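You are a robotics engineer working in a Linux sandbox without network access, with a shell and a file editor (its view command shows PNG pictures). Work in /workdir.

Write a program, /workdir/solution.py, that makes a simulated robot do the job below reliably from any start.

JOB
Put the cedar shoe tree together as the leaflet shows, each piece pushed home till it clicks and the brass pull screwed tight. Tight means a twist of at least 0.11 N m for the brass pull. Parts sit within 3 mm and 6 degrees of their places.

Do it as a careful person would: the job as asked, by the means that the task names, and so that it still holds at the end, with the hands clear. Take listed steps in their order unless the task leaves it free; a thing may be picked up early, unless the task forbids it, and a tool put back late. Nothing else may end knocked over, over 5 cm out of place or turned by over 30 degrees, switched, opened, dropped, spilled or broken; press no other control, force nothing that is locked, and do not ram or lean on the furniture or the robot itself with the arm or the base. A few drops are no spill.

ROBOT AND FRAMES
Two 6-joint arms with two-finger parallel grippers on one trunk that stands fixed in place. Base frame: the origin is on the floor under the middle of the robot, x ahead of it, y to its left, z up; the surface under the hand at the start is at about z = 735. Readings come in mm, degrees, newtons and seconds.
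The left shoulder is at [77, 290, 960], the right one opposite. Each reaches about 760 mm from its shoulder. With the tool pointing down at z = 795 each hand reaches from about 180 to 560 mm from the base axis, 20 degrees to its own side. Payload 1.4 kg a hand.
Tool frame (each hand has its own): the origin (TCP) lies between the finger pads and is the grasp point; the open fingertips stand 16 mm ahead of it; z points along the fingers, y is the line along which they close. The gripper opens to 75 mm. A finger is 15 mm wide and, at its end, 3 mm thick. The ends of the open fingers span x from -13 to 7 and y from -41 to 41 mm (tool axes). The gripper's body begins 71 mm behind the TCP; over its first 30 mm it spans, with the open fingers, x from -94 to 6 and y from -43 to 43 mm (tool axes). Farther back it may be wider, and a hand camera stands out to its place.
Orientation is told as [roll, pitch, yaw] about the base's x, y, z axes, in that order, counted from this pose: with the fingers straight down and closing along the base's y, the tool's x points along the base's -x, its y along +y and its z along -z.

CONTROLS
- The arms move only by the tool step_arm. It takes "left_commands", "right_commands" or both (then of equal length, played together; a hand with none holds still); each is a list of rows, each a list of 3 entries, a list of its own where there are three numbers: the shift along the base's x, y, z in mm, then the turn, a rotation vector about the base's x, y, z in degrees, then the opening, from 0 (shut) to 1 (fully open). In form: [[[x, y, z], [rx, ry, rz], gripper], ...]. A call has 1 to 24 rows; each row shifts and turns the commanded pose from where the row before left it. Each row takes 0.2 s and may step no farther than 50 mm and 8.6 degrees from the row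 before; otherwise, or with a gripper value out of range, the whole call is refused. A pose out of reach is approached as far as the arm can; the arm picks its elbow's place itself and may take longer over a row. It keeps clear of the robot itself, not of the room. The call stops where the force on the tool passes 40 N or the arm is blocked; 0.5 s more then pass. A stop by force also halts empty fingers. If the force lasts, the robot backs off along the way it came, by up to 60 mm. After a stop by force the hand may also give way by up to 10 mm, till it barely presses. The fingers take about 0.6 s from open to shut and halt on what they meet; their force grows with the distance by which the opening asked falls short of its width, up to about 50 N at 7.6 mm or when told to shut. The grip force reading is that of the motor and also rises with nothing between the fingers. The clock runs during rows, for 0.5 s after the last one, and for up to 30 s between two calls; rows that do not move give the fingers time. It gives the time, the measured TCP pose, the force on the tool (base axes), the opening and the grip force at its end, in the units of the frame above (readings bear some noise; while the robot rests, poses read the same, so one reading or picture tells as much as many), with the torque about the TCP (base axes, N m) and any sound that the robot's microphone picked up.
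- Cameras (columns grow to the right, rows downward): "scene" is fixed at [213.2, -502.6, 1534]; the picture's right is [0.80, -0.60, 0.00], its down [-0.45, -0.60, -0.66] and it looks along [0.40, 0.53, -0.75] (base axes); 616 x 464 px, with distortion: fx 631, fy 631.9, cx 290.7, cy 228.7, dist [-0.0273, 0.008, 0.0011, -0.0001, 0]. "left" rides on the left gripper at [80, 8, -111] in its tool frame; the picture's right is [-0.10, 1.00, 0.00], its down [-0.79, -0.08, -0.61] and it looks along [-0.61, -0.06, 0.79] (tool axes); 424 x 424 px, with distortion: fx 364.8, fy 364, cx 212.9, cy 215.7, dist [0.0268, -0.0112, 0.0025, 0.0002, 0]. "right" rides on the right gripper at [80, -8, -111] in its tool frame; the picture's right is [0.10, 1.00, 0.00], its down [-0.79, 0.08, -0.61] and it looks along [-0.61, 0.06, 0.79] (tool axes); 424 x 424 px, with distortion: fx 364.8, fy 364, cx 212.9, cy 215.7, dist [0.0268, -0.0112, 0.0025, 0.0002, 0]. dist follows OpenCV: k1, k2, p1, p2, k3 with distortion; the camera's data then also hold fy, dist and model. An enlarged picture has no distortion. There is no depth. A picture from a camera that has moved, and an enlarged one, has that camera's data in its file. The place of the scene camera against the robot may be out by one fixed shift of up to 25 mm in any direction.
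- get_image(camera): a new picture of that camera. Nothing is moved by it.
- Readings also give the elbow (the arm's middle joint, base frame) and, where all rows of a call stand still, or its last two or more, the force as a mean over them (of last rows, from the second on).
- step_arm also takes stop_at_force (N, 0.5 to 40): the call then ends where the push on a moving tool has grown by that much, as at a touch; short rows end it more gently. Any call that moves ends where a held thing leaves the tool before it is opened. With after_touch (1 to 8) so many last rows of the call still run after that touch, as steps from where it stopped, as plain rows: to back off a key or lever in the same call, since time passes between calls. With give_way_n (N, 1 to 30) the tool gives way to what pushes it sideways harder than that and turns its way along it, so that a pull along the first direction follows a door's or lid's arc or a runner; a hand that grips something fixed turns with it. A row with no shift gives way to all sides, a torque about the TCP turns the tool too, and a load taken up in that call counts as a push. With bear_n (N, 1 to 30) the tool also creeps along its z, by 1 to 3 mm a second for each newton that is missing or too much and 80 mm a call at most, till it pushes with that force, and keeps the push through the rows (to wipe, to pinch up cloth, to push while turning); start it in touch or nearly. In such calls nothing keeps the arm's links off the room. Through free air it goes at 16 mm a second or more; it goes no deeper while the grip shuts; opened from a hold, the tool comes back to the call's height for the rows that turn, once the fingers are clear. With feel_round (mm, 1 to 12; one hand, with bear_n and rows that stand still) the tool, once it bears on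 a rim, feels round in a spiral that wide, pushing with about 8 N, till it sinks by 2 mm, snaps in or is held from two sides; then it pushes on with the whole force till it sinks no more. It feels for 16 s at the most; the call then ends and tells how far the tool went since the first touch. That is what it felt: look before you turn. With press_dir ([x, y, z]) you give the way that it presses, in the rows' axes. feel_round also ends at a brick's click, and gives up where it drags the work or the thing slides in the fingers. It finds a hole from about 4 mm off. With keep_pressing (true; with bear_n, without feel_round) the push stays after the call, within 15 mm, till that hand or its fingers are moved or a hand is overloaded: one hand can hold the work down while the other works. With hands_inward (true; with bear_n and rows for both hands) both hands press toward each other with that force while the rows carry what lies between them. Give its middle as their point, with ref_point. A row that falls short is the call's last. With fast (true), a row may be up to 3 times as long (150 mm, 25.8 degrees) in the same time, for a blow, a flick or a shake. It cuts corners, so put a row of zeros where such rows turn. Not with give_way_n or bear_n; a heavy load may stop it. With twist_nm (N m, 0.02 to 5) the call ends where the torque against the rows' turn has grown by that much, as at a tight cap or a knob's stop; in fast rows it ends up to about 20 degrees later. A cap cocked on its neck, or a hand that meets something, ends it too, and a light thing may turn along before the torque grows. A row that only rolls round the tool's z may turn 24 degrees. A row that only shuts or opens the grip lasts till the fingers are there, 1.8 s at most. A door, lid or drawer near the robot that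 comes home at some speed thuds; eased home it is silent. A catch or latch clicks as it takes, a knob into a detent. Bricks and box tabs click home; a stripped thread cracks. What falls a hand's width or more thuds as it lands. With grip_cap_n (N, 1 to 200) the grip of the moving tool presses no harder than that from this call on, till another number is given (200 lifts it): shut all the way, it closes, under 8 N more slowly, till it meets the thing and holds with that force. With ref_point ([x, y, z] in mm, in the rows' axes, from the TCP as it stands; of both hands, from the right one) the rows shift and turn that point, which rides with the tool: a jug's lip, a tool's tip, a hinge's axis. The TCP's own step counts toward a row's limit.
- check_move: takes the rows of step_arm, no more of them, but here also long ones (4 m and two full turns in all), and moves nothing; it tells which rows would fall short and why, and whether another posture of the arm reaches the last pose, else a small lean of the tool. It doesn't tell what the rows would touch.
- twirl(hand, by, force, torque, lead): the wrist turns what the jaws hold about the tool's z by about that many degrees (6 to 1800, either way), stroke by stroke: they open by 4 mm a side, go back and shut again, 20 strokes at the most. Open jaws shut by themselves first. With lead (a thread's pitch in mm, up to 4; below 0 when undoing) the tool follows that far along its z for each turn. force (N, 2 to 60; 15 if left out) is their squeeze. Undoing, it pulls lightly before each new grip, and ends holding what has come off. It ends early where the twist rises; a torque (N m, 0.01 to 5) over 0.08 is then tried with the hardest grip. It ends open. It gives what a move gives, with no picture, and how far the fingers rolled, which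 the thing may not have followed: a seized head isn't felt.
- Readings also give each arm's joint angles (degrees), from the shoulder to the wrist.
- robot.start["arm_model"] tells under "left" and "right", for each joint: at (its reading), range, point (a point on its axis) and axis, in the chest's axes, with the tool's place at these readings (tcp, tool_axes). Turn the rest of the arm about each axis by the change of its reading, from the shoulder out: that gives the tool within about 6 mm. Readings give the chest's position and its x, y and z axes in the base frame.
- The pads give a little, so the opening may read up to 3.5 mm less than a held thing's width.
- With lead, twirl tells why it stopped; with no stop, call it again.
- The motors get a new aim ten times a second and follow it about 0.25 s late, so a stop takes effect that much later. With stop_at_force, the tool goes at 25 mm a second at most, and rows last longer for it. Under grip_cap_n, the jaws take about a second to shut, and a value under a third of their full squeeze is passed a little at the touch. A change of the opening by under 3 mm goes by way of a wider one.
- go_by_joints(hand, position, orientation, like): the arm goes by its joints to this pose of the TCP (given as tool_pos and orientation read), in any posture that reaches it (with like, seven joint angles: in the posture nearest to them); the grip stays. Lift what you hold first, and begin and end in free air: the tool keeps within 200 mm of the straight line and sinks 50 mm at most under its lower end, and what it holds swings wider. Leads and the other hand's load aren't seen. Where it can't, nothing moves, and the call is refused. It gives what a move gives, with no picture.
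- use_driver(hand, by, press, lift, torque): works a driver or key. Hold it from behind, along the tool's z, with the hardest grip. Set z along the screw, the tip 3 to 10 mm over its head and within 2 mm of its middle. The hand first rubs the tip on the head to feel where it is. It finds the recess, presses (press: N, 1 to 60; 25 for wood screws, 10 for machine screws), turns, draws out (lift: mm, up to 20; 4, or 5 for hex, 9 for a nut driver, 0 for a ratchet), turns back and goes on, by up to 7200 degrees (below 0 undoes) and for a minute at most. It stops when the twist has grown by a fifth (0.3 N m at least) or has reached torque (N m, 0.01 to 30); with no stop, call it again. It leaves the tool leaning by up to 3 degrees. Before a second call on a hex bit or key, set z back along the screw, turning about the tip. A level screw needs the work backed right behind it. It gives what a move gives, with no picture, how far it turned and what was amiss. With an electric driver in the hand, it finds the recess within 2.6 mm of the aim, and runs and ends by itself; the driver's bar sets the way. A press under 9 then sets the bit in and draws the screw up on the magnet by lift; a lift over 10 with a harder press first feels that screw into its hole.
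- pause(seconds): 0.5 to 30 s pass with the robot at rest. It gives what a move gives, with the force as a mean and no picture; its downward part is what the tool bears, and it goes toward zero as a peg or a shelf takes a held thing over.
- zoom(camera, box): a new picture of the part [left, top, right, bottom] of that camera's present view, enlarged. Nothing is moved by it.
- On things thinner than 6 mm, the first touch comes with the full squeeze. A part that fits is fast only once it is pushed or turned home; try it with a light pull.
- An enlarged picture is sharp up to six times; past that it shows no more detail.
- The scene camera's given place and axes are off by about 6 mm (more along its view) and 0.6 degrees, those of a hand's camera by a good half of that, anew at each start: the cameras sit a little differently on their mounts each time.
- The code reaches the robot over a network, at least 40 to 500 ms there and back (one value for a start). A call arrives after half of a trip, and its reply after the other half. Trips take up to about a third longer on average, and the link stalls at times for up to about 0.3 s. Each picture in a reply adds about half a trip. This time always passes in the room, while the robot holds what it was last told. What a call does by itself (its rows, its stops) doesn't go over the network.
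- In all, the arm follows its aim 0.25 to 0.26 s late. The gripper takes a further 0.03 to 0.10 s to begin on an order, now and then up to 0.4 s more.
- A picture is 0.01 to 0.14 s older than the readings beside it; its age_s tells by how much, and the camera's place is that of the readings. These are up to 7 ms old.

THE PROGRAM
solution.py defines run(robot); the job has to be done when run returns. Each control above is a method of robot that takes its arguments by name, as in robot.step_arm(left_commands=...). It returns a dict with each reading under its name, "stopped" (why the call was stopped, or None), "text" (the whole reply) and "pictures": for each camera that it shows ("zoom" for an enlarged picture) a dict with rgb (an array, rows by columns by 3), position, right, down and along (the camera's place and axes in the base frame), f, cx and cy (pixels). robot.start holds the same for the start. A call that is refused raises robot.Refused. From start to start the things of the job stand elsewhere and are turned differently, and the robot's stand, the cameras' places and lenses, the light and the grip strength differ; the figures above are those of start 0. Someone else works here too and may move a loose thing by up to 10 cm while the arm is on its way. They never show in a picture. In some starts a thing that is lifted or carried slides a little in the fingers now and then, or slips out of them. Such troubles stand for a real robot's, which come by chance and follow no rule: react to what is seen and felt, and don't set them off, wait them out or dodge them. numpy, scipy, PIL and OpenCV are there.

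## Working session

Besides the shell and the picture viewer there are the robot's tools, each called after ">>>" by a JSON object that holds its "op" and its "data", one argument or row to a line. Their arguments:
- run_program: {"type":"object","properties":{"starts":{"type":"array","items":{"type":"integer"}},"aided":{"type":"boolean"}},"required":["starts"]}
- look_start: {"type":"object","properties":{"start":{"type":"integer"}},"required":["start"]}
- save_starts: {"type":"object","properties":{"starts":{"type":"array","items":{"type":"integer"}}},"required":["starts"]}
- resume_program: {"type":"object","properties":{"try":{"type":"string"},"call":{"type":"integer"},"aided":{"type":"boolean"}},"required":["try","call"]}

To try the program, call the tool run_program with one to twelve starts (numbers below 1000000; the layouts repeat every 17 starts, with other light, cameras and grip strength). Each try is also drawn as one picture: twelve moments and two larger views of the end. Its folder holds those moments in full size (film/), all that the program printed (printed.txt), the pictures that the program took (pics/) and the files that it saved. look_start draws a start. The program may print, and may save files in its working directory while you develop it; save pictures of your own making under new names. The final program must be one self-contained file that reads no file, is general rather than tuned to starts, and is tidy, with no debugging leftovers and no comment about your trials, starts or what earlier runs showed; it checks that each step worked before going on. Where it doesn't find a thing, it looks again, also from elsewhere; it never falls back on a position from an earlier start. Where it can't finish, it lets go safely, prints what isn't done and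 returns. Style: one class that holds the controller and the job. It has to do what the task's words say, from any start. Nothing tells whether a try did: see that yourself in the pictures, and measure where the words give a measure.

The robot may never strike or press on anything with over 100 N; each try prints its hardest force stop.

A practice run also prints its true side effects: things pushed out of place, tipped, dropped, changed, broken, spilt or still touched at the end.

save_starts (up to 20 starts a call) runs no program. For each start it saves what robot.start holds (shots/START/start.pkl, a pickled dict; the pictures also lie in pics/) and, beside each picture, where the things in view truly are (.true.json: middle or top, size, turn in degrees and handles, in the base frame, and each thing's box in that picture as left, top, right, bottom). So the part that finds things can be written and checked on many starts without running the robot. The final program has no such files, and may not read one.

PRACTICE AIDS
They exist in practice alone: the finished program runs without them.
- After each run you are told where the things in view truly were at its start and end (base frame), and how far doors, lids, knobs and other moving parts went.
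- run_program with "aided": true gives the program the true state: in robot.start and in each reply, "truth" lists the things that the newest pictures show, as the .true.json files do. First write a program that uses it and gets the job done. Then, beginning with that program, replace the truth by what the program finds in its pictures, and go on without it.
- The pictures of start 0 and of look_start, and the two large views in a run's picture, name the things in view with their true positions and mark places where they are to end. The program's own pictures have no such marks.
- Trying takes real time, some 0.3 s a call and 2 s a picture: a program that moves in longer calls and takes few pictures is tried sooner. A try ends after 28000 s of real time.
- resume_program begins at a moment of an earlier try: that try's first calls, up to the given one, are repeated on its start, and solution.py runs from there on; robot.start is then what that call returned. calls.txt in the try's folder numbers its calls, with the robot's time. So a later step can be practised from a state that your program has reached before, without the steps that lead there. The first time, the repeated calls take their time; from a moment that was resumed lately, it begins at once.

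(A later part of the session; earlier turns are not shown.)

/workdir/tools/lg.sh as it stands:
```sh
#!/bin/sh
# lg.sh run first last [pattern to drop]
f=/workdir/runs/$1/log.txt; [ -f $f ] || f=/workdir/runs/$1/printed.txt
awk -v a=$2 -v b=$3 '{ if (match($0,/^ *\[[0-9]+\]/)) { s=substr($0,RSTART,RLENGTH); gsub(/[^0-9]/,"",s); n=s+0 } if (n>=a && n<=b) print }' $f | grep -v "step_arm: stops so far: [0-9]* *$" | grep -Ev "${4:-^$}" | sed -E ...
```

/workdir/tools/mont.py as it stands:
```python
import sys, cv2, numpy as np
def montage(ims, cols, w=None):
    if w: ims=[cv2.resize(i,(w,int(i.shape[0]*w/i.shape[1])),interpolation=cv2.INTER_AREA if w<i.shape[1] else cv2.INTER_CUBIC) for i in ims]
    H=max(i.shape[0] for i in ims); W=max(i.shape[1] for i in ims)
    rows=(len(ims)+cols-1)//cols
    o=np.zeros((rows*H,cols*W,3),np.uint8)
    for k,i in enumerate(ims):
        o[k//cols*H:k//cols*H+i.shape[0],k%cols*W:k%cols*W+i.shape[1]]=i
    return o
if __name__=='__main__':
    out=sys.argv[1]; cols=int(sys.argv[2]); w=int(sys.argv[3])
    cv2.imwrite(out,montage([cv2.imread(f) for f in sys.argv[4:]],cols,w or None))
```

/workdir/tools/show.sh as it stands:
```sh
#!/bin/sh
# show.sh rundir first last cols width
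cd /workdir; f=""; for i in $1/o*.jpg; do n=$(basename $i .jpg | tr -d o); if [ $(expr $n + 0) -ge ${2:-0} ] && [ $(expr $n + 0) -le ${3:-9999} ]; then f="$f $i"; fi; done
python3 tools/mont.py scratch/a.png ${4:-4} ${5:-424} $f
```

View /workdir/scratch/a.png

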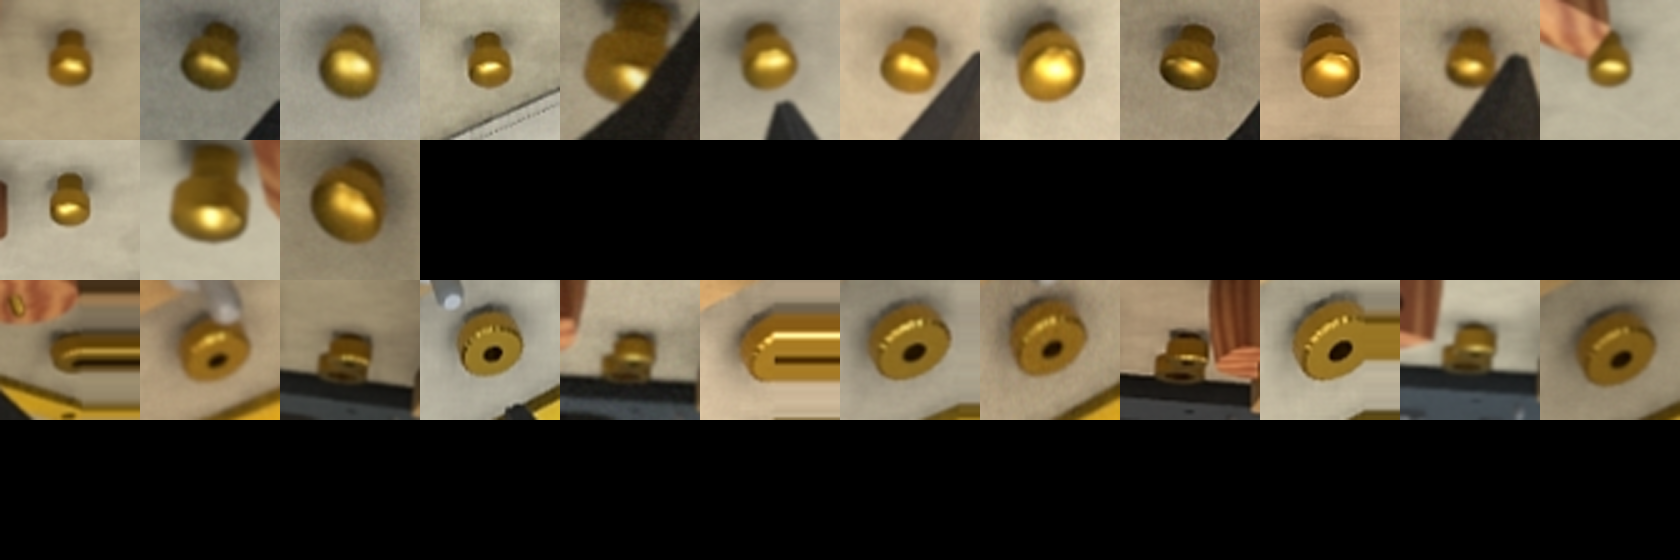

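```bash
cd /workdir; for s in 11 24 33; do echo "== $s"; n=$(grep -n "^Trouble" runs/026_start$s/log.txt | head -1 | cut -d: -f1); sed -n "$((n-16)),$((n+12))p" runs/026_start$s/log.txt | sed -E 's/ +/ /g; s/\[ /[/g; s/ \]/]/g' | cut -c1-160; done
```

```text
== 11
[60] detect right toe block: False 
[60] track right side wing: True q=[1.0] shown=0.25 n=47 [-0.8 -1.4 -0.1 -0. -0. 0.3] vs truth [15.6 -4.5 0.] 
[60] wing misfit [-3.2 -0.8 0. 0. 0. 1.9]
[61] move right to [289. -128.3 755.] miss [0.9 0.1 1. -0.2 -0.3 -0.]
[62] track right toe block: False q=[0.0, 0.0] shown=0.22 n=49 
[62] detect right toe block: False 
[62] track right side wing: True q=[1.0] shown=0.22 n=42 [-0.3 -1.5 -0.1 -0. -0. 0.] vs truth [15.4 -4.2 0.] 
[62] wing misfit [-3.6 2. 0. 0. 0. 1.9]
[63] move right to [277. -128.2 810.] miss [1.8 0.3 0.6 0.1 -0.1 -0.1]
[64] move right to [315.9 -141.5 837.] miss [0.1 -0.1 -0.6 0.1 -0. 0.]
[65] track right toe block: False q=[0.0, 0.0] shown=0.36 n=91 
[65] detect right toe block: False 
[65] track right side wing: True q=[1.0] shown=0.41 n=88 [0.1 0.2 0.3 0.1 0.1 0.3] vs truth [15.4 -4.6 0.] 
[66] track right toe block: False q=[0.0, 0.0] shown=0.36 n=93 
[66] detect right toe block: False 
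[66] track right side wing: True q=[1.0] shown=0.41 n=89 [-0. 0. 0. 0. 0. -0.] vs truth [15.4 -4.7 0.] 
Trouble with the side wing: the toe block is not where it should be.
[66] RECOVER
[67] move right to [298.6 -300. 940.9] miss [0.5 -0.1 -0. 0.1 0.1 0.]
[68] move right to [292.3 -182.7 959.9] miss [-0.3 -0.1 0.3 0.2 -0. 0.1]
[69] detect right toe block: True (array([356.4, -128.2, 735.]), -89) vs truth [11.8 -8.8 0.] 
[69] track right side wing: True q=[1.0] shown=1.00 n=143 [1.5 -2.7 -0.6 -0.1 -0.2 0.5] vs truth [15. -5. 0.] 
[69] track right first tube: True q=[0.97] shown=1.00 n=83 [2.9 1.4 -0.3 -0. -0.1 -0.5] 
[69] track right second tube: True q=[0.98] shown=1.00 n=81 [0.3 0.1 0.1 0. -0. 0.1] 
[69] wing misfit [-49.6 -25.2 0. 0. 0. 0.9]
[69] PICK right side wing
[70] move right to [306.3 -175.1 835.8] miss [-0.5 -0.5 0. -0. 0.3 -0.1]
[71] track right toe block: True q=[0.9] shown=0.51 n=136 [-1.1 3.1 1.2 0.1 0.3 -0.3] vs truth [13.3 -6.4 0.] 
[71] track right side wing: True q=[0.97] shown=1.00 n=200 [0.1 0.2 0.2 0. 0.1 0.] vs truth [14.6 -4.1 0.] 
== 24
[46] track right toe block: True q=[0.82, 0.82] shown=0.33 n=82 [-0.2 0.4 0.2 0.1 0. -0.1] vs truth [-20.3 10.2 0.] 
[47] move right to [260.5 -137.6 757.7] miss [-0.6 -0.7 -1.1 0. -0. -0.]
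[48] move right to [260.5 -137.6 757.7] miss [0.1 0.7 0.9 -0.1 -0. 0.2]
[49] move right to [260.5 -137.6 757.7] miss [0.2 0.3 -0.4 0.1 -0.2 -0.3]
[50] move right to [260.5 -137.6 755.2] miss [0. 0.4 1.2 0. -0.1 0.]
[51] gap right 30.1 -> 30.0 force 0.2
[52] move right to [261. -136.7 811.2] miss [0.7 1.1 0.6 0.1 -0.2 0.1]
[53] move right to [290.7 -161.1 837.] miss [1.1 -0.8 0.6 -0. -0.2 -0.2]
[54] track right toe block: False q=[0.0, 0.0] shown=0.66 n=169 
[54] detect right toe block: False 
[54] track right side wing: True q=[0.98] shown=0.84 n=178 [-1.5 2.1 0.4 0.1 0.1 -0.5] vs truth [-20.1 9.2 0.] 
[54] track right second tube: True q=[0.83] shown=0.56 n=45 [0.8 1.1 0. 0. -0. -0.] 
[55] track right toe block: False q=[0.0, 0.0] shown=0.66 n=169 
[55] detect right toe block: False 
[55] track right side wing: True q=[0.98] shown=0.84 n=178 [0.1 -0. 0. -0. -0. 0.] vs truth [-20.7 9.4 0.] 
[55] track right second tube: True q=[0.88] shown=0.56 n=45 [0. -0. -0. 0. -0. 0.] 
Trouble with the side wing: the toe block is not where it should be.
[55] RECOVER
[56] move right to [298.6 -300. 940.9] miss [-0.6 0.1 -0.7 0.1 0.1 0.1]
[57] move right to [266.4 -201.6 959.9] miss [-1. 2.3 1.3 -0.1 0.1 -0.]
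[58] detect right toe block: True (array([338.1, -148.8, 735.]), -92) vs truth [-21.1 9.7 0.] 
[58] track right side wing: True q=[1.0] shown=1.00 n=144 [-0. -0.4 0. 0.1 -0. 0.] vs truth [-20.8 9.5 0.] 
[58] track right second tube: True q=[0.95] shown=0.60 n=49 [-0.3 -0.4 -0.1 -0. -0. 0.2] 
[58] wing misfit [-48. -50.3 0. 0. 0. 1.5]
[58] PICK right side wing
[59] move right to [259.5 -196. 835.8] miss [-0.8 -2.9 -0.2 -0.2 -0.1 0.]
[60] track right toe block: True q=[0.92] shown=0.43 n=115 [-1.1 1.7 1.5 0. 0.2 -0.2] vs truth [-21. 9.4 0.] 
[60] track right side wing: True q=[0.96] shown=1.00 n=194 [0.4 -0.4 0.3 0. 0. 0.1] vs truth [-20.7 8.9 0.] 
[61] move right to [260. -159.4 806.7] miss [-0.5 0.9 0.3 0.1 0.1 0.2]
== 33
[221] thrust 4.0 0.0 -> [-20.8 1.3 1.8 0.5 -0.1 0.2] F [0.9, -0.3, -0.4]
[222] thrust 4.0 0.0 -> [-16.8 2.2 1.7 0.2 -0.2 0.2] F [-0.8, 1.1, 0.3]
[223] thrust 4.0 0.0 -> [-16.2 1. 0.4 0.3 0.8 0.6] F [-0.3, 1.2, 0.4]
[224] thrust 4.0 1.5 -> [-15.5 1. -0.1 0.3 0.9 0.6] F [0.1, 3.8, 0.3]
[225] thrust 4.0 3.0 -> [-15.2 1.2 0.7 0.1 1. 0.4] F [0.0, 4.1, -0.1]
[226] thrust 4.0 4.5 -> [-14.7 1.3 0.9 0.2 0.9 0.2] F [0.0, 4.5, 0.4]
[227] thrust 0.0 0.0 -> [-17.8 -0.8 -0.7 -0. 0.9 0.2] F [0.0, -0.5, 0.1]
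[228] move left to [318.2 236.9 777.5] miss [0.7 -0.5 1.7 0.4 -0.2 0.3]
[229] move left to [320.5 254.8 779.8] miss [0.7 0.4 -0.9 0.2 -0.4 0.2]
[230] move left to [320.5 254.8 779.8] miss [1.2 -0.2 1. -0.1 0.1 0.2]
[231] track left second tube held: True q=[0.9] shown=0.44 n=55 [-0.1 -0. -0.1 0. 0.2 -0.] 
[231] track left toe block: False q=[0.36, 0.43] shown=0.13 n=31 
[231] detect left toe block: False 
[232] track left second tube held: True q=[0.91] shown=0.44 n=55 [-0.1 -0. -0.1 -0. 0.2 -0.] 
[232] track left toe block: False q=[0.35, 0.39] shown=0.14 n=32 
[232] detect left toe block: False 
Trouble with the second tube: the toe block is not where it should be.
[232] RECOVER
[233] gap right 37.4 -> 37.3 force 0.1
[234] move right to [306.8 19.7 815.3] miss [-1.2 -1.9 -0.8 -0.1 0.1 -0.]
[235] move right to [304.1 -23.3 827.1] miss [0.1 0.7 0.4 -0. 0.2 -0.1]
[236] move right to [298.6 -300. 940.9] miss [-0. 1.4 0.4 0.1 -0. 0.]
[237] track left second tube held: True q=[0.86] shown=0.44 n=55 [-0.1 -0. -0. -0. 0.1 -0.] 
[237] PUT second tube [367.6 -33.3 753.] -73
[238] move left to [364.4 -21.7 825.] miss [-0.3 -1.2 1. -0.5 0. -0.3]
[239] track left second tube held: True q=[1.0] shown=0.63 n=79 [-0. 0.1 0. 0. -0. 0.1] 
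[240] move left to [364.3 -21.8 770.9] miss [0.4 -0.3 0.2 0. 0.3 -0.]
[241] track left second tube held: True q=[1.0] shown=0.63 n=79 [0.2 0. -0.1 -0. -0.2 0.] 
[242] move left to [364.3 -21.6 759.1] miss [1.2 -2.6 8.4 -0.5 -0.1 -0.]
```

```bash
cd /workdir; W=150 tools/lg.sh 026_start33 196 232 "track right"; tools/show.sh runs/026_start33 200 232 5 380
```

```text
[196] thrust 4.0 3.0 -> [-15.9 0.1 -0.2 0.3 0.9 0.6] F [1.2, 4.0, 0.1]
[197] thrust 4.0 4.5 -> [-15.4 0.2 -0.4 -0. 0.9 0.4] F [-0.9, 5.2, 0.0]
[198] thrust 0.0 0.0 -> [-18. -0.1 0.1 0. 1.1 0.1] F [0.2, -0.3, -0.4]
[199] move left to [318.2 235.5 779.6] miss [0.8 -0.3 0. 0.2 0.1 0.2]
[200] move left to [318.8 253.5 781.9] miss [0.8 -0.1 -0.1 0.3 -0.2 0.1]
[201] track left second tube held: True q=[0.87] shown=0.46 n=58 [-0.1 -0. 0.1 0. -0.1 -0.] 
[201] track left toe block: False q=[0.44, 0.73] shown=0.05 n=12 
[201] detect left toe block: False 
[202] track left second tube held: True q=[0.79, 0.83] shown=0.51 n=64 [-0.1 -0. 0.1 0. 0. -0.] 
[202] track left toe block: None q=[0.52, 0.55] shown=0.10 n=23 
[202] track left toe block: True q=[1.0] shown=1.00 n=24 [-0.7 -0.1 -0.5 -0.1 0. 0.1] vs truth [-4. 5.8 0.] 
[203] move left to [318.3 231.8 781.2] miss [-1.5 -0.9 -0.2 0. 0.3 0.2]
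[204] move left to [318.3 231.8 781.2] miss [3.5 0.6 1.9 -0. -0.4 0.2]
[205] move left to [318.3 231.8 781.2] miss [-4.4 0.6 -1.9 0.1 0.5 0.]
[206] track left second tube held: True q=[0.93] shown=0.40 n=50 [0. -0. 0. 0. -0. 0.] 
[206] track left toe block: True q=[0.83] shown=0.24 n=63 [1.5 -0.3 0.3 0. -0.2 -0.3] vs truth [-4.6 5.9 0.] 
[207] thrust 4.0 0.0 -> [-23.3 2.2 1.7 0.4 -0.1 0.1] F [0.0, 1.4, -0.3]
[208] thrust 4.0 0.0 -> [-19.7 1.6 -0.2 0.4 -0.2 -0.] F [-0.5, 0.6, 0.2]
[209] thrust 4.0 0.0 -> [-18.1 0.7 0.6 -0. 0.3 0.2] F [-0.2, 1.0, -0.1]
[210] thrust 4.0 0.0 -> [-17.9 0.4 0.4 -0. 0.8 0.4] F [1.1, 1.8, -0.7]
[211] thrust 4.0 1.5 -> [-17.1 0. 0.1 -0.2 0.9 0.5] F [-0.4, 3.7, 0.7]
[212] thrust 4.0 3.0 -> [-16.7 0.2 0.3 0.1 0.9 0.2] F [0.9, 5.1, -0.9]
[213] thrust 4.0 4.5 -> [-15.9 0.1 0.2 -0.2 1. 0.5] F [-0.6, 6.5, 0.7]
[214] thrust 0.0 0.0 -> [-19.2 1.1 0.2 0.1 0.9 0.1] F [1.5, 0.9, -1.1]
[215] move left to [318.2 236. 781.2] miss [1.3 0.1 0.5 0.2 -0.4 0.2]
[216] move left to [318.8 254. 778.1] miss [-0.3 0.4 0.6 0.2 -0.3 0.2]
[217] track left second tube held: True q=[1.0] shown=0.40 n=51 [-0.1 0. 0. 0. 0. 0.] 
[217] track left toe block: None q=[0.0] shown=0.03 n=7 
[217] track left toe block: True q=[1.0] shown=0.83 n=20 [-1.4 0.1 -0.5 -0.1 0. 0.4] vs truth [-3.8 6.9 0.] 
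[218] move left to [318.1 232.9 777.5] miss [0.4 0.1 -1.1 -0.1 0.3 -0.3]
[219] move left to [318.1 232.9 777.5] miss [0.4 -0.1 -0.6 0. 0.2 -0.3]
[220] track left second tube held: True q=[0.94] shown=0.37 n=46 [-0. -0. 0. 0. 0. -0.] 
[221] thrust 4.0 0.0 -> [-20.8 1.3 1.8 0.5 -0.1 0.2] F [0.9, -0.3, -0.4]
[222] thrust 4.0 0.0 -> [-16.8 2.2 1.7 0.2 -0.2 0.2] F [-0.8, 1.1, 0.3]
[223] thrust 4.0 0.0 -> [-16.2 1. 0.4 0.3 0.8 0.6] F [-0.3, 1.2, 0.4]
[224] thrust 4.0 1.5 -> [-15.5 1. -0.1 0.3 0.9 0.6] F [0.1, 3.8, 0.3]
[225] thrust 4.0 3.0 -> [-15.2 1.2 0.7 0.1 1. 0.4] F [0.0, 4.1, -0.1]
[226] thrust 4.0 4.5 -> [-14.7 1.3 0.9 0.2 0.9 0.2] F [0.0, 4.5, 0.4]
[227] thrust 0.0 0.0 -> [-17.8 -0.8 -0.7 -0. 0.9 0.2] F [0.0, -0.5, 0.1]
[228] move left to [318.2 236.9 777.5] miss [0.7 -0.5 1.7 0.4 -0.2 0.3]
[229] move left to [320.5 254.8 779.8] miss [0.7 0.4 -0.9 0.2 -0.4 0.2]
[230] move left to [320.5 254.8 779.8] miss [1.2 -0.2 1. -0.1 0.1 0.2]
[231] track left second tube held: True q=[0.9] shown=0.44 n=55 [-0.1 -0. -0.1 0. 0.2 -0.] 
[231] track left toe block: False q=[0.36, 0.43] shown=0.13 n=31 
[231] detect left toe block: False 
[232] track left second tube held: True q=[0.91] shown=0.44 n=55 [-0.1 -0. -0.1 -0. 0.2 -0.] 
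[232] track left toe block: False q=[0.35, 0.39] shown=0.14 n=32 
[232] detect left toe block: False 
Trouble with the second tube: the toe block is not where it should be.
[232] RECOVER
```

View /workdir/scratch/a.png

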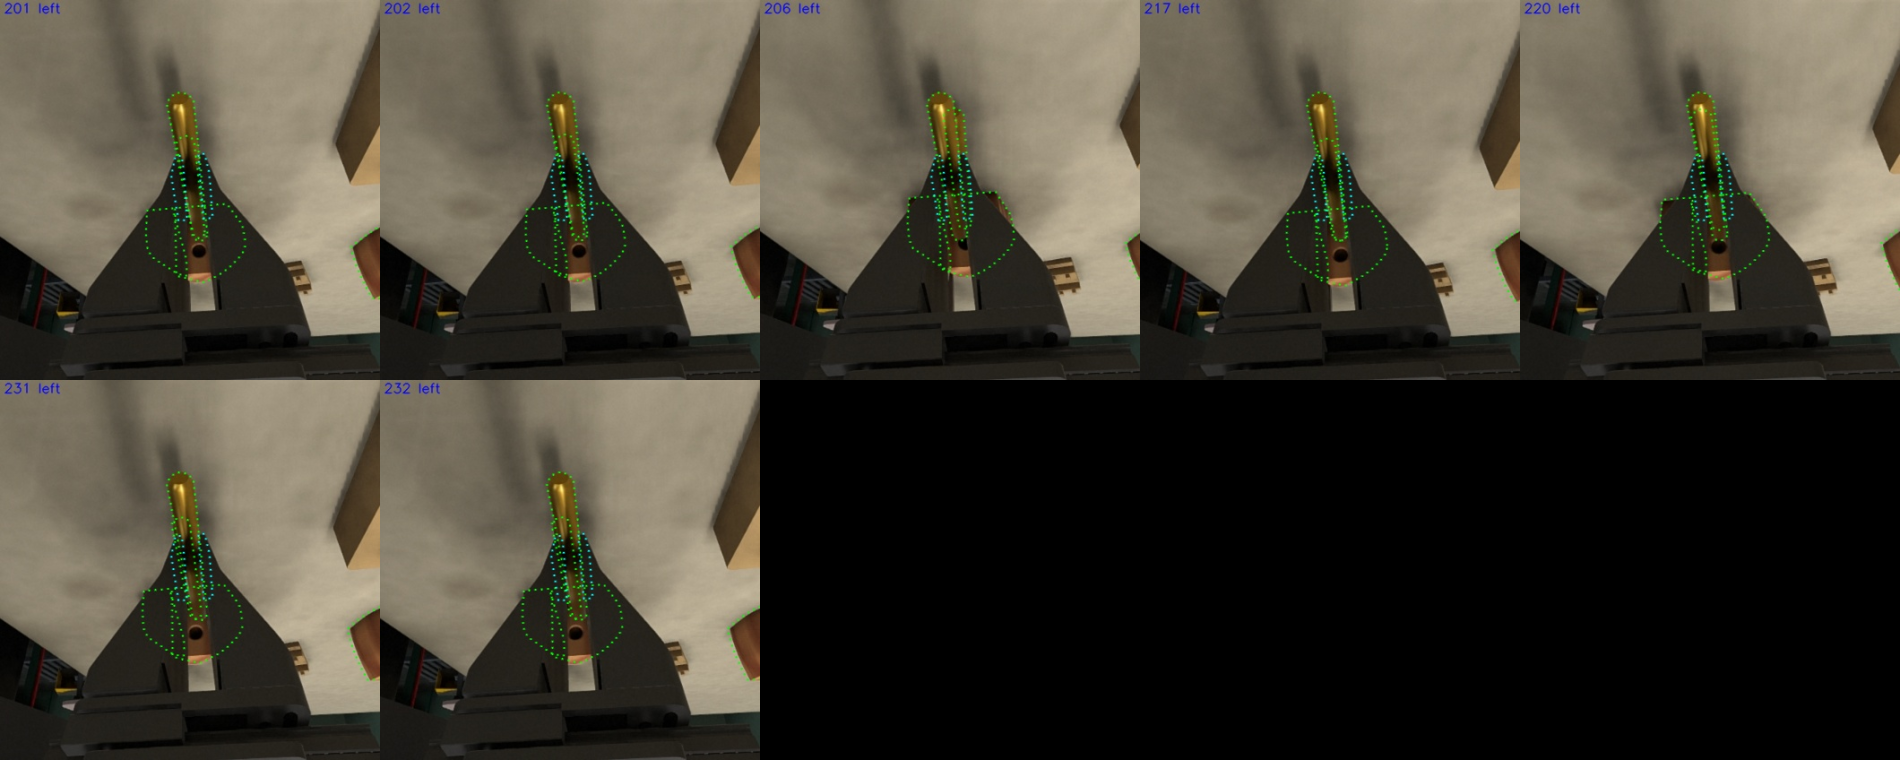

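```bash
cd /workdir; cat > scratch/t23.py <<'EOF'
import sys,re,glob
for d in sorted(glob.glob(f'runs/{sys.argv[1]}_start*'),key=lambda d:int(d.split('start')[1])):
    print(d); part=None; cur=[]
    def flush():
        global cur
        if cur: print('    ',part,' '.join(cur)); cur=[]
    for l in open(d+'/log.txt'):
        m=re.search(r'CHECKPOINT (\w+) t ([\d.]+)',l)
        if m: flush(); part=m[1][:6]+'@'+m[2]; continue
        m=re.search(r'thrust ([\d.]+) ([\d.]+) -> \[\s*(\S+)\s+(\S+)\s+(\S+)',l)
        if m:
            cur.append(f'{float(m[3]):.0f}'+(f'/{float(m[2]):g}' if float(m[2]) else ''))
            if m[1]=='0.0' and m[2]=='0.0': flush()
        if 'snap' in l: cur.append('SNAP')
        if 'stopped' in l and 'twist' not in l and 'torque' not in l: cur.append('STOP')
    flush()
EOF
python3 scratch/t23.py 026 | cut -c1-170
```

```text
runs/026_start2
     side_w@17.1 SNAP
     first_@136.0 -22 -18 -16 -16 -14/1.5 1/3 SNAP 2/3 3/6 1
     second@208.5 -22 -19 -15 -14 -8/1.5 0/1.5 2/1.5 SNAP 4/3 4/6 2
     heel_b@276.0 -21 -19 -18 -10/1.5 -4/1.5 -2/1.5 -2/1.5 SNAP -0/3 0/6 -2
runs/026_start3
     side_w@10.4 SNAP
     first_@118.2 -19 -17 -16 -10/1.5 -4/1.5 -1/1.5 -0/1.5 SNAP 1/3 2/6 0
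     second@196.7 -20 -17 -16 -16/1.5 -15/3 -15/4.5 -19
     second@196.7 -20 -15 -12 -9 -7 -4 -0 1 2 2/1.5 SNAP 4/3 5/6 2
     heel_b@287.7 -22 -17 -13 -10 -6 -3 -3 -2/1.5 SNAP -0/3 1/6 -2
runs/026_start5
runs/026_start11
     side_w@12.1 SNAP
     first_@244.2 -20 -18 -14 -12 -9 -7 -3 -2 -1/1.5 SNAP 1/3 2/6 -1
     second@341.3 -20 -17 -13 -10 -6 -2 -2 SNAP 0/1.5 1/4.5 -1
     heel_b@431.8 -23 -20 -18 -16 -12 -9 -6 -6 SNAP -4/1.5 -3/4.5 -5
runs/026_start18
     side_w@9.2 SNAP
     first_@119.3 STOP STOP
runs/026_start23
     side_w@6.1 SNAP
     first_@111.2 -21 -18 -18 -12/1.5 -6/1.5 -2/1.5 -1/1.5 SNAP 0/3 1/6 -1
     second@186.8 -22 -20 -17 -13 -10 -8 -6 -3 -1 -0 0/1.5 SNAP 2/3 3/6 -0
     heel_b@261.4 -22 -18 -15 -11 -7 -3 -1 -1 SNAP 1/1.5 2/4.5 0
runs/026_start24
     side_w@18.4 SNAP
     first_@208.7 -20 -16 -11 -6 -2 -2 SNAP -0/1.5 0/4.5 -1
     second@322.5 -21 -17 -14 -11 -7 -2 -2 -1/1.5 SNAP 1/3 2/6 -0
     heel_b@397.2 -22 -21 -10/1.5 -5/1.5 SNAP -4/1.5 -3/4.5 -5
runs/026_start25
     side_w@10.1 STOP STOP SNAP
     first_@160.7 -23 -19 -16 -15 -9/1.5 -3/1.5 -1/1.5 SNAP 0/1.5 1/4.5 -1
     second@278.5 -20 -16 -13 -9 -5 -1 1 2 SNAP 3/1.5 4/4.5 2
     heel_b@350.4 -20 -18 -15 -13 -12 -2/1.5 SNAP -2/1.5 -0/4.5 -3
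runs/026_start27
     side_w@10.9 SNAP
     first_@140.2 -22 -17 -14 -14 -14/1.5 -13/3 -2/4.5 SNAP 3/4.5 4/7.5 3
     second@231.9 -24 -20 -16 -13 -13 -12/1.5 -0/3 SNAP 4/3 5/6 4
     heel_b@314.8 -22 -19 -14 -11 -6 -4 -0 -0 SNAP 2/1.5 2/4.5 0
runs/026_start30
     side_w@8.9 SNAP
     first_@116.0 -23 -21 -20 -20/1.5 -19/3 -18/4.5 -23
     first_@116.0 -21 -20 -19/1.5 -18/3 -17/4.5 -14
     first_@116.0 -21 -21 -20/1.5 -19/3 -19/4.5 -24
     first_@116.0 -22 -22 -21/1.5 -20/3 -20/4.5 -24
     first_@116.0 -22 -21 -21/1.5 -20/3 -19/4.5 -24
     first_@116.0 -22 -22 -21/1.5 -19/3 -18/4.5 -21
     first_@116.0 -22 -20 -19 -15/1.5 -9/1.5 -4/1.5 -4/1.5 SNAP -2/3 -2/6 -5
     second@369.8 -24 -20 -16 -16 -15/1.5 -14/3 -14/4.5 -19
     second@369.8 -23 -19 -17 -17 -12/1.5 -2/1.5 SNAP 1/1.5 2/4.5 1
     heel_b@468.5 -22 -16/1.5 -10/1.5 -3/1.5 SNAP -2/1.5 -2/4.5 -3
runs/026_start32
     side_w@11.4 SNAP
     first_@148.7 -21 -19 -18 -18/1.5 -18/3 -17/4.5 -20
     first_@148.7 -20 -16 -11 -8 -4 -2 -1 SNAP 0/1.5 0/4.5 -1
     second@263.1 -22 -18 -14 -11 -7 -3 0 1 SNAP 3/1.5 3/4.5 1
     heel_b@346.7 -21 -17 -13 -9 -6 -3 -1 SNAP 0/1.5 1/4.5 -0
runs/026_start33
     side_w@24.0 SNAP
     first_@156.8 -21 -17 -17 -16/1.5 -16/3 -15/4.5 -19
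     first_@156.8 -22 -18 -14 -10 -6 -2 0 1 SNAP 2/1.5 3/4.5 0
     second@272.3 -23 -19 -17 -17 -16/1.5 -16/3 -15/4.5 -18
     second@272.3 -23 -18 -17 -17/1.5 -16/3 -15/4.5 -18
     second@272.3 -23 -20 -18 -18 -17/1.5 -17/3 -16/4.5 -19
     second@272.3 -21 -17 -16 -16/1.5 -15/3 -15/4.5 -18
     second@272.3 -20 -16 -12 -7 -2 2 3 SNAP 5/1.5 5/4.5 4
     heel_b@533.6 -20 -16 -13 -9 -6 -3 -1 -1 SNAP 0/1.5 1/4.5 -0
```

```bash
cd /workdir; grep -n "^Trouble" runs/026_start30/log.txt | cut -c1-100; W=140 tools/lg.sh 026_start30 70 150 "track right|move right|thrust 4.0 [0-3]"
```

```text
146:Trouble with the first tube: the left hand fell 8 mm short of its goal.
162:Trouble with the first tube: the left hand fell 22 mm short of its goal.
167:Trouble with the left hand: the left hand fell 18 mm short of its goal.
183:Trouble with the first tube: the left hand fell 11 mm short of its goal.
538:Trouble with the brass pull: the left hand fell 17 mm short of its goal.
[70] gap right 75.0 -> 75.1 force 0.2
 [72] step_arm: heard: snap 
[72] gap right 0 -> 70.2 force 15.1
[73] gap right 75.0 -> 75.1 force 0.1
[77] wing misfit [-0.1 -0.3 0. 0. 0. -0.4]
[77] CHECKPOINT first_tube t 116.0
[77] PICK left first tube
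[79] move left to [528.8 37. 839.8] miss [0. 1.1 -0.5 -0. -0.2 0.4]
[80] track left first tube: False q=[0.47, 0.47] shown=1.00 n=124 
[80] detect left first tube: True (array([558.9, -28.4, 753.]), -77) 
[80] track left second tube: False q=[0.38] shown=0.81 n=123 
[80] detect left second tube: False 
[81] move left to [545.5 -3.7 797.1] miss [0.5 1.5 -3.8 0. 0.3 -0.1]
[82] track left first tube: True q=[0.65, 0.69] shown=1.00 n=139 [-0.8 0.8 0.1 -0. -0.1 0.] 
[82] track left second tube: False q=[0.11] shown=0.92 n=153 
[82] detect left second tube: False 
[82] track left brass pull: True q=[0.89] shown=0.50 n=40 [0.6 -1.2 -0.6 -0.2 -0.1 0.1] 
[83] move left to [546.1 -4.4 792.5] miss [1.5 -0.1 1.8 -0.1 -0.2 -0.2]
[84] move left to [553.3 -15. 759.9] miss [2.6 -1.4 5.3 -0.5 -0.5 -0.2]
[85] move left to [553.3 -15. 759.9] miss [1.8 -0.9 4.3 -0.2 -0.1 -0.2]
[86] move left to [553.3 -15. 759.9] miss [3.7 -2.7 7. -1. -1.2 0.1]
Trouble with the first tube: the left hand fell 8 mm short of its goal.
[86] RECOVER
[87] gap left 40.5 -> 40.5 force 0.1
[88] move left to [543.8 1.2 822.6] miss [-5.6 5.1 -12.6 1.1 1.5 0.3]
[89] move left to [543.8 1.2 822.6] miss [5. -6. 13.5 -1.1 -1.7 -0.3]
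[90] move left to [536.3 29.6 858.6] miss [2.3 -0.6 2.3 -0.2 -0.3 0.1]
[91] move left to [298.6 300. 940.9] miss [0.2 -5.4 7.8 1.3 -0.2 -0.3]
[91] PICK left first tube
[92] move left to [529.5 36.9 839.8] miss [4.4 4.6 -0.9 -0.8 -0.2 0.1]
[93] track left heel block: True q=[0.89] shown=0.28 n=61 [-0.9 -1.4 1.8 -0.2 -0.2 0.2] vs truth [18.2 -0.4 0.] 
[93] track left first tube: True q=[0.8, 0.67] shown=1.00 n=130 [0.3 -1.8 -1.3 -0.1 0.3 -0.6] 
[94] move left to [545.3 -3.7 797.1] miss [3.5 2.7 -0.5 -0.7 -0.1 -0.1]
[95] track left first tube: True q=[0.71, 0.79] shown=1.00 n=139 [-1.4 0.1 1.1 0.1 -0.1 0.] 
[96] move left to [545.6 -3.8 792.5] miss [0.6 3.2 -7.2 0.1 0.5 -0.1]
[97] move left to [552.8 -14.4 759.9] miss [0.8 4.4 -0.5 0.3 0.9 -0.2]
[98] move left to [552.8 -14.4 759.9] miss [9.9 -4.1 18.8 -1.5 -2.4 0.1]
Trouble with the first tube: the left hand fell 22 mm short of its goal.
[98] RECOVER
[99] gap left 40.0 -> 40.0 force 0.1
[100] move left to [549.2 0.8 834.6] miss [1.5 -0.6 -0.1 -0.4 -0.9 0.3]
[101] move left to [549.2 0.8 834.6] miss [6.4 -3. 16.9 -1. -1.6 -0.2]
Trouble with the left hand: the left hand fell 18 mm short of its goal.
 [102] step_arm: left hand out of reach, approached as far as the arm can: row 3 (row 3: the arm can't take that pose from this posture; sho
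[103] move left to [298.6 300. 940.9] miss [253.3 -297.4 -44.7 -3. -23.8 -75.5]
[104] move left to [298.6 300. 940.9] miss [-1.5 -1. -3.9 -0. -0.7 0.2]
[104] PICK left first tube
[105] move left to [529. 37.5 839.8] miss [1. -0.7 4.6 0.9 -0. -0.]
[106] track left heel block: True q=[1.0] shown=0.25 n=54 [-1. -1.1 0.5 -0.1 0. 0.2] vs truth [18.9 -1.3 0.] 
[106] track left first tube: True q=[0.68, 0.81] shown=1.00 n=130 [1.5 1.5 0. -0. -0. -0.9] 
[107] move left to [546.8 -3.1 797.1] miss [6.5 -2.3 11.4 -0.3 -1. -0.]
[108] track left first tube: True q=[0.83, 0.84] shown=1.00 n=149 [0. 0.3 0.4 0. -0.1 0.] 
[108] track left brass pull: True q=[0.92] shown=0.83 n=64 [1.6 0.2 -1.1 0.3 -0.4 0.3] 
[109] move left to [546.5 -4.7 792.5] miss [6.4 -2.5 13.8 -0.5 -1. 0.]
 [110] step_arm: left hand out of reach, approached as far as the arm can: row 5 (row 5: the arm can't take that pose from this posture; sho
[110] move left to [553.5 -15.4 759.9] miss [6.4 -2.2 21.4 -0.8 -1.3 -0.2]
[111] move left to [553.5 -15.4 759.9] miss [-2.7 2. 0.9 0.3 0.1 0.1]
[112] move left to [553.5 -15.4 759.9] miss [-0.5 1.6 -10.4 0.6 0.7 0.2]
Trouble with the first tube: the left hand fell 11 mm short of its goal.
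[112] RECOVER
[113] gap left 40.5 -> 40.5 force 0.1
[114] move left to [547.1 1.4 817.2] miss [-2.8 0.6 -3.6 0.2 -0.2 -0.]
[115] move left to [547.1 1.4 817.2] miss [3.9 -3.2 1.7 -0.3 -0.6 -0.]
[116] move left to [539.6 32.5 842.1] miss [2.2 -0.7 -1.2 -0.2 -0.4 -0.2]
[117] move left to [298.6 300. 940.9] miss [-3.1 -0.2 -11.4 -1.6 -1.2 0.4]
[117] PICK left first tube
[118] move left to [530.7 36.9 839.8] miss [0.2 -3.5 2.5 0.7 0.1 0.2]
[119] track left heel block: True q=[1.0] shown=0.23 n=49 [0.6 -0.3 0.1 -0. -0. -0.1] vs truth [18.2 -1. 0.] 
[119] track left first tube: True q=[0.75, 0.77] shown=1.00 n=129 [-5.2 1.4 9.2 0.4 0.2 -0.4] 
[120] move left to [545.8 -3. 797.1] miss [1.4 -3.8 4.7 -0.1 0.1 0.2]
[121] track left first tube: True q=[0.62, 0.57] shown=1.00 n=145 [0.3 0.8 -2.2 -0.1 -0.2 -0.1] 
[121] track left brass pull: False q=[0.25] shown=0.68 n=53 
[121] detect left brass pull: True (array([458.8, -106.6, 735.]), 0) 
[122] move left to [545.9 -4.7 792.5] miss [3. -4.3 2.9 -0.1 -0.3 -0.2]
[123] move left to [552.8 -15.5 759.9] miss [4.3 -3.2 7.8 -0.6 -0.5 0.1]
 [124] step_arm: left hand out of reach, approached as far as the arm can: row 1 (row 1: the arm can't take that pose from this posture; sho
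[124] move left to [552.8 -15.5 759.9] miss [3.8 -3.3 4.7 -0.5 -0.4 0.2]
[125] move left to [552.8 -15.5 759.9] miss [-1.7 2.1 -2.3 0.3 0.1 0.]
[126] gap left 0 -> 7.8 force 43.4
[127] track left first tube held: True q=[0.86] shown=0.65 n=79 [-0.1 0.5 -2.1 -0. 1.7 0.1] 
[127] track left brass pull: True q=[0.92] shown=0.72 n=60 [1. 0.3 -1.7 -0. -0.1 0.1] 
[128] move left to [326. -52.7 825.8] miss [-6.2 2.1 -9.1 0.2 0.9 -0.2]
[129] track left first tube held: True q=[0.92] shown=0.50 n=61 [0.2 -0.1 -0.3 -0. 0.2 -0.2] 
[129] track left toe block: True q=[0.93] shown=0.69 n=130 [11.8 -4.6 -1.2 -0.9 -0.6 -0.4] vs truth [15.2 -1.9 0.] 
[130] track left first tube held: True q=[0.98] shown=0.50 n=61 [0.3 -0.1 -0.3 -0. -0. -0.] 
[130] track left toe block: True q=[0.97] shown=0.69 n=130 [0.4 -0.1 -0.3 -0.2 0. 0.2] vs truth [15.3 -2. 0.] 
[131] move left to [322.5 29.4 826.2] miss [-2.4 2.9 -9.2 1. 0.3 -0.2]
[132] track left first tube held: True q=[0.98] shown=0.64 n=77 [0.3 0. -0.3 -0. -0.1 0.1] 
[132] track left toe block: True q=[0.96] shown=0.30 n=41 [-1.1 2.3 -0.3 0. 0.1 0.4] vs truth [15.2 -1.7 0.] 
[132] track left brass pull: True q=[0.93] shown=0.74 n=49 [-0.4 0.4 -0.4 -0. 0.1 0.1] 
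[142] move left to [321.6 14.5 759.1] miss [-2.9 0.8 -5.2 0.7 0.7 -0.4]
[143] move left to [321.6 14.5 759.1] miss [-0.8 1.3 -4.9 0.5 0.5 0.3]
[144] track left first tube held: True q=[0.87] shown=0.63 n=77 [0.3 -0. -0.2 -0. -0.1 -0.1] 
[144] track left toe block: None q=[0.0] shown=0.02 n=4 
[144] track left toe block: True q=[1.0] shown=0.33 n=16 [-0.3 1.5 -0.2 -0. 0. 0.1] vs truth [15.1 -0.1 0.] 
[145] move left to [322.9 -7. 758.8] miss [-2.3 1.3 -5.2 0.2 0.9 -0.1]
[146] move left to [322.9 -7. 758.8] miss [-2.7 1.7 -5.4 0.3 0.3 -0.1]
[147] move left to [322.9 -7. 758.8] miss [-1.6 2.3 -4.9 0.4 0.4 0.1]
[148] track left first tube held: True q=[0.95] shown=0.60 n=73 [0.3 -0. -0.2 -0. -0.1 -0.] 
```

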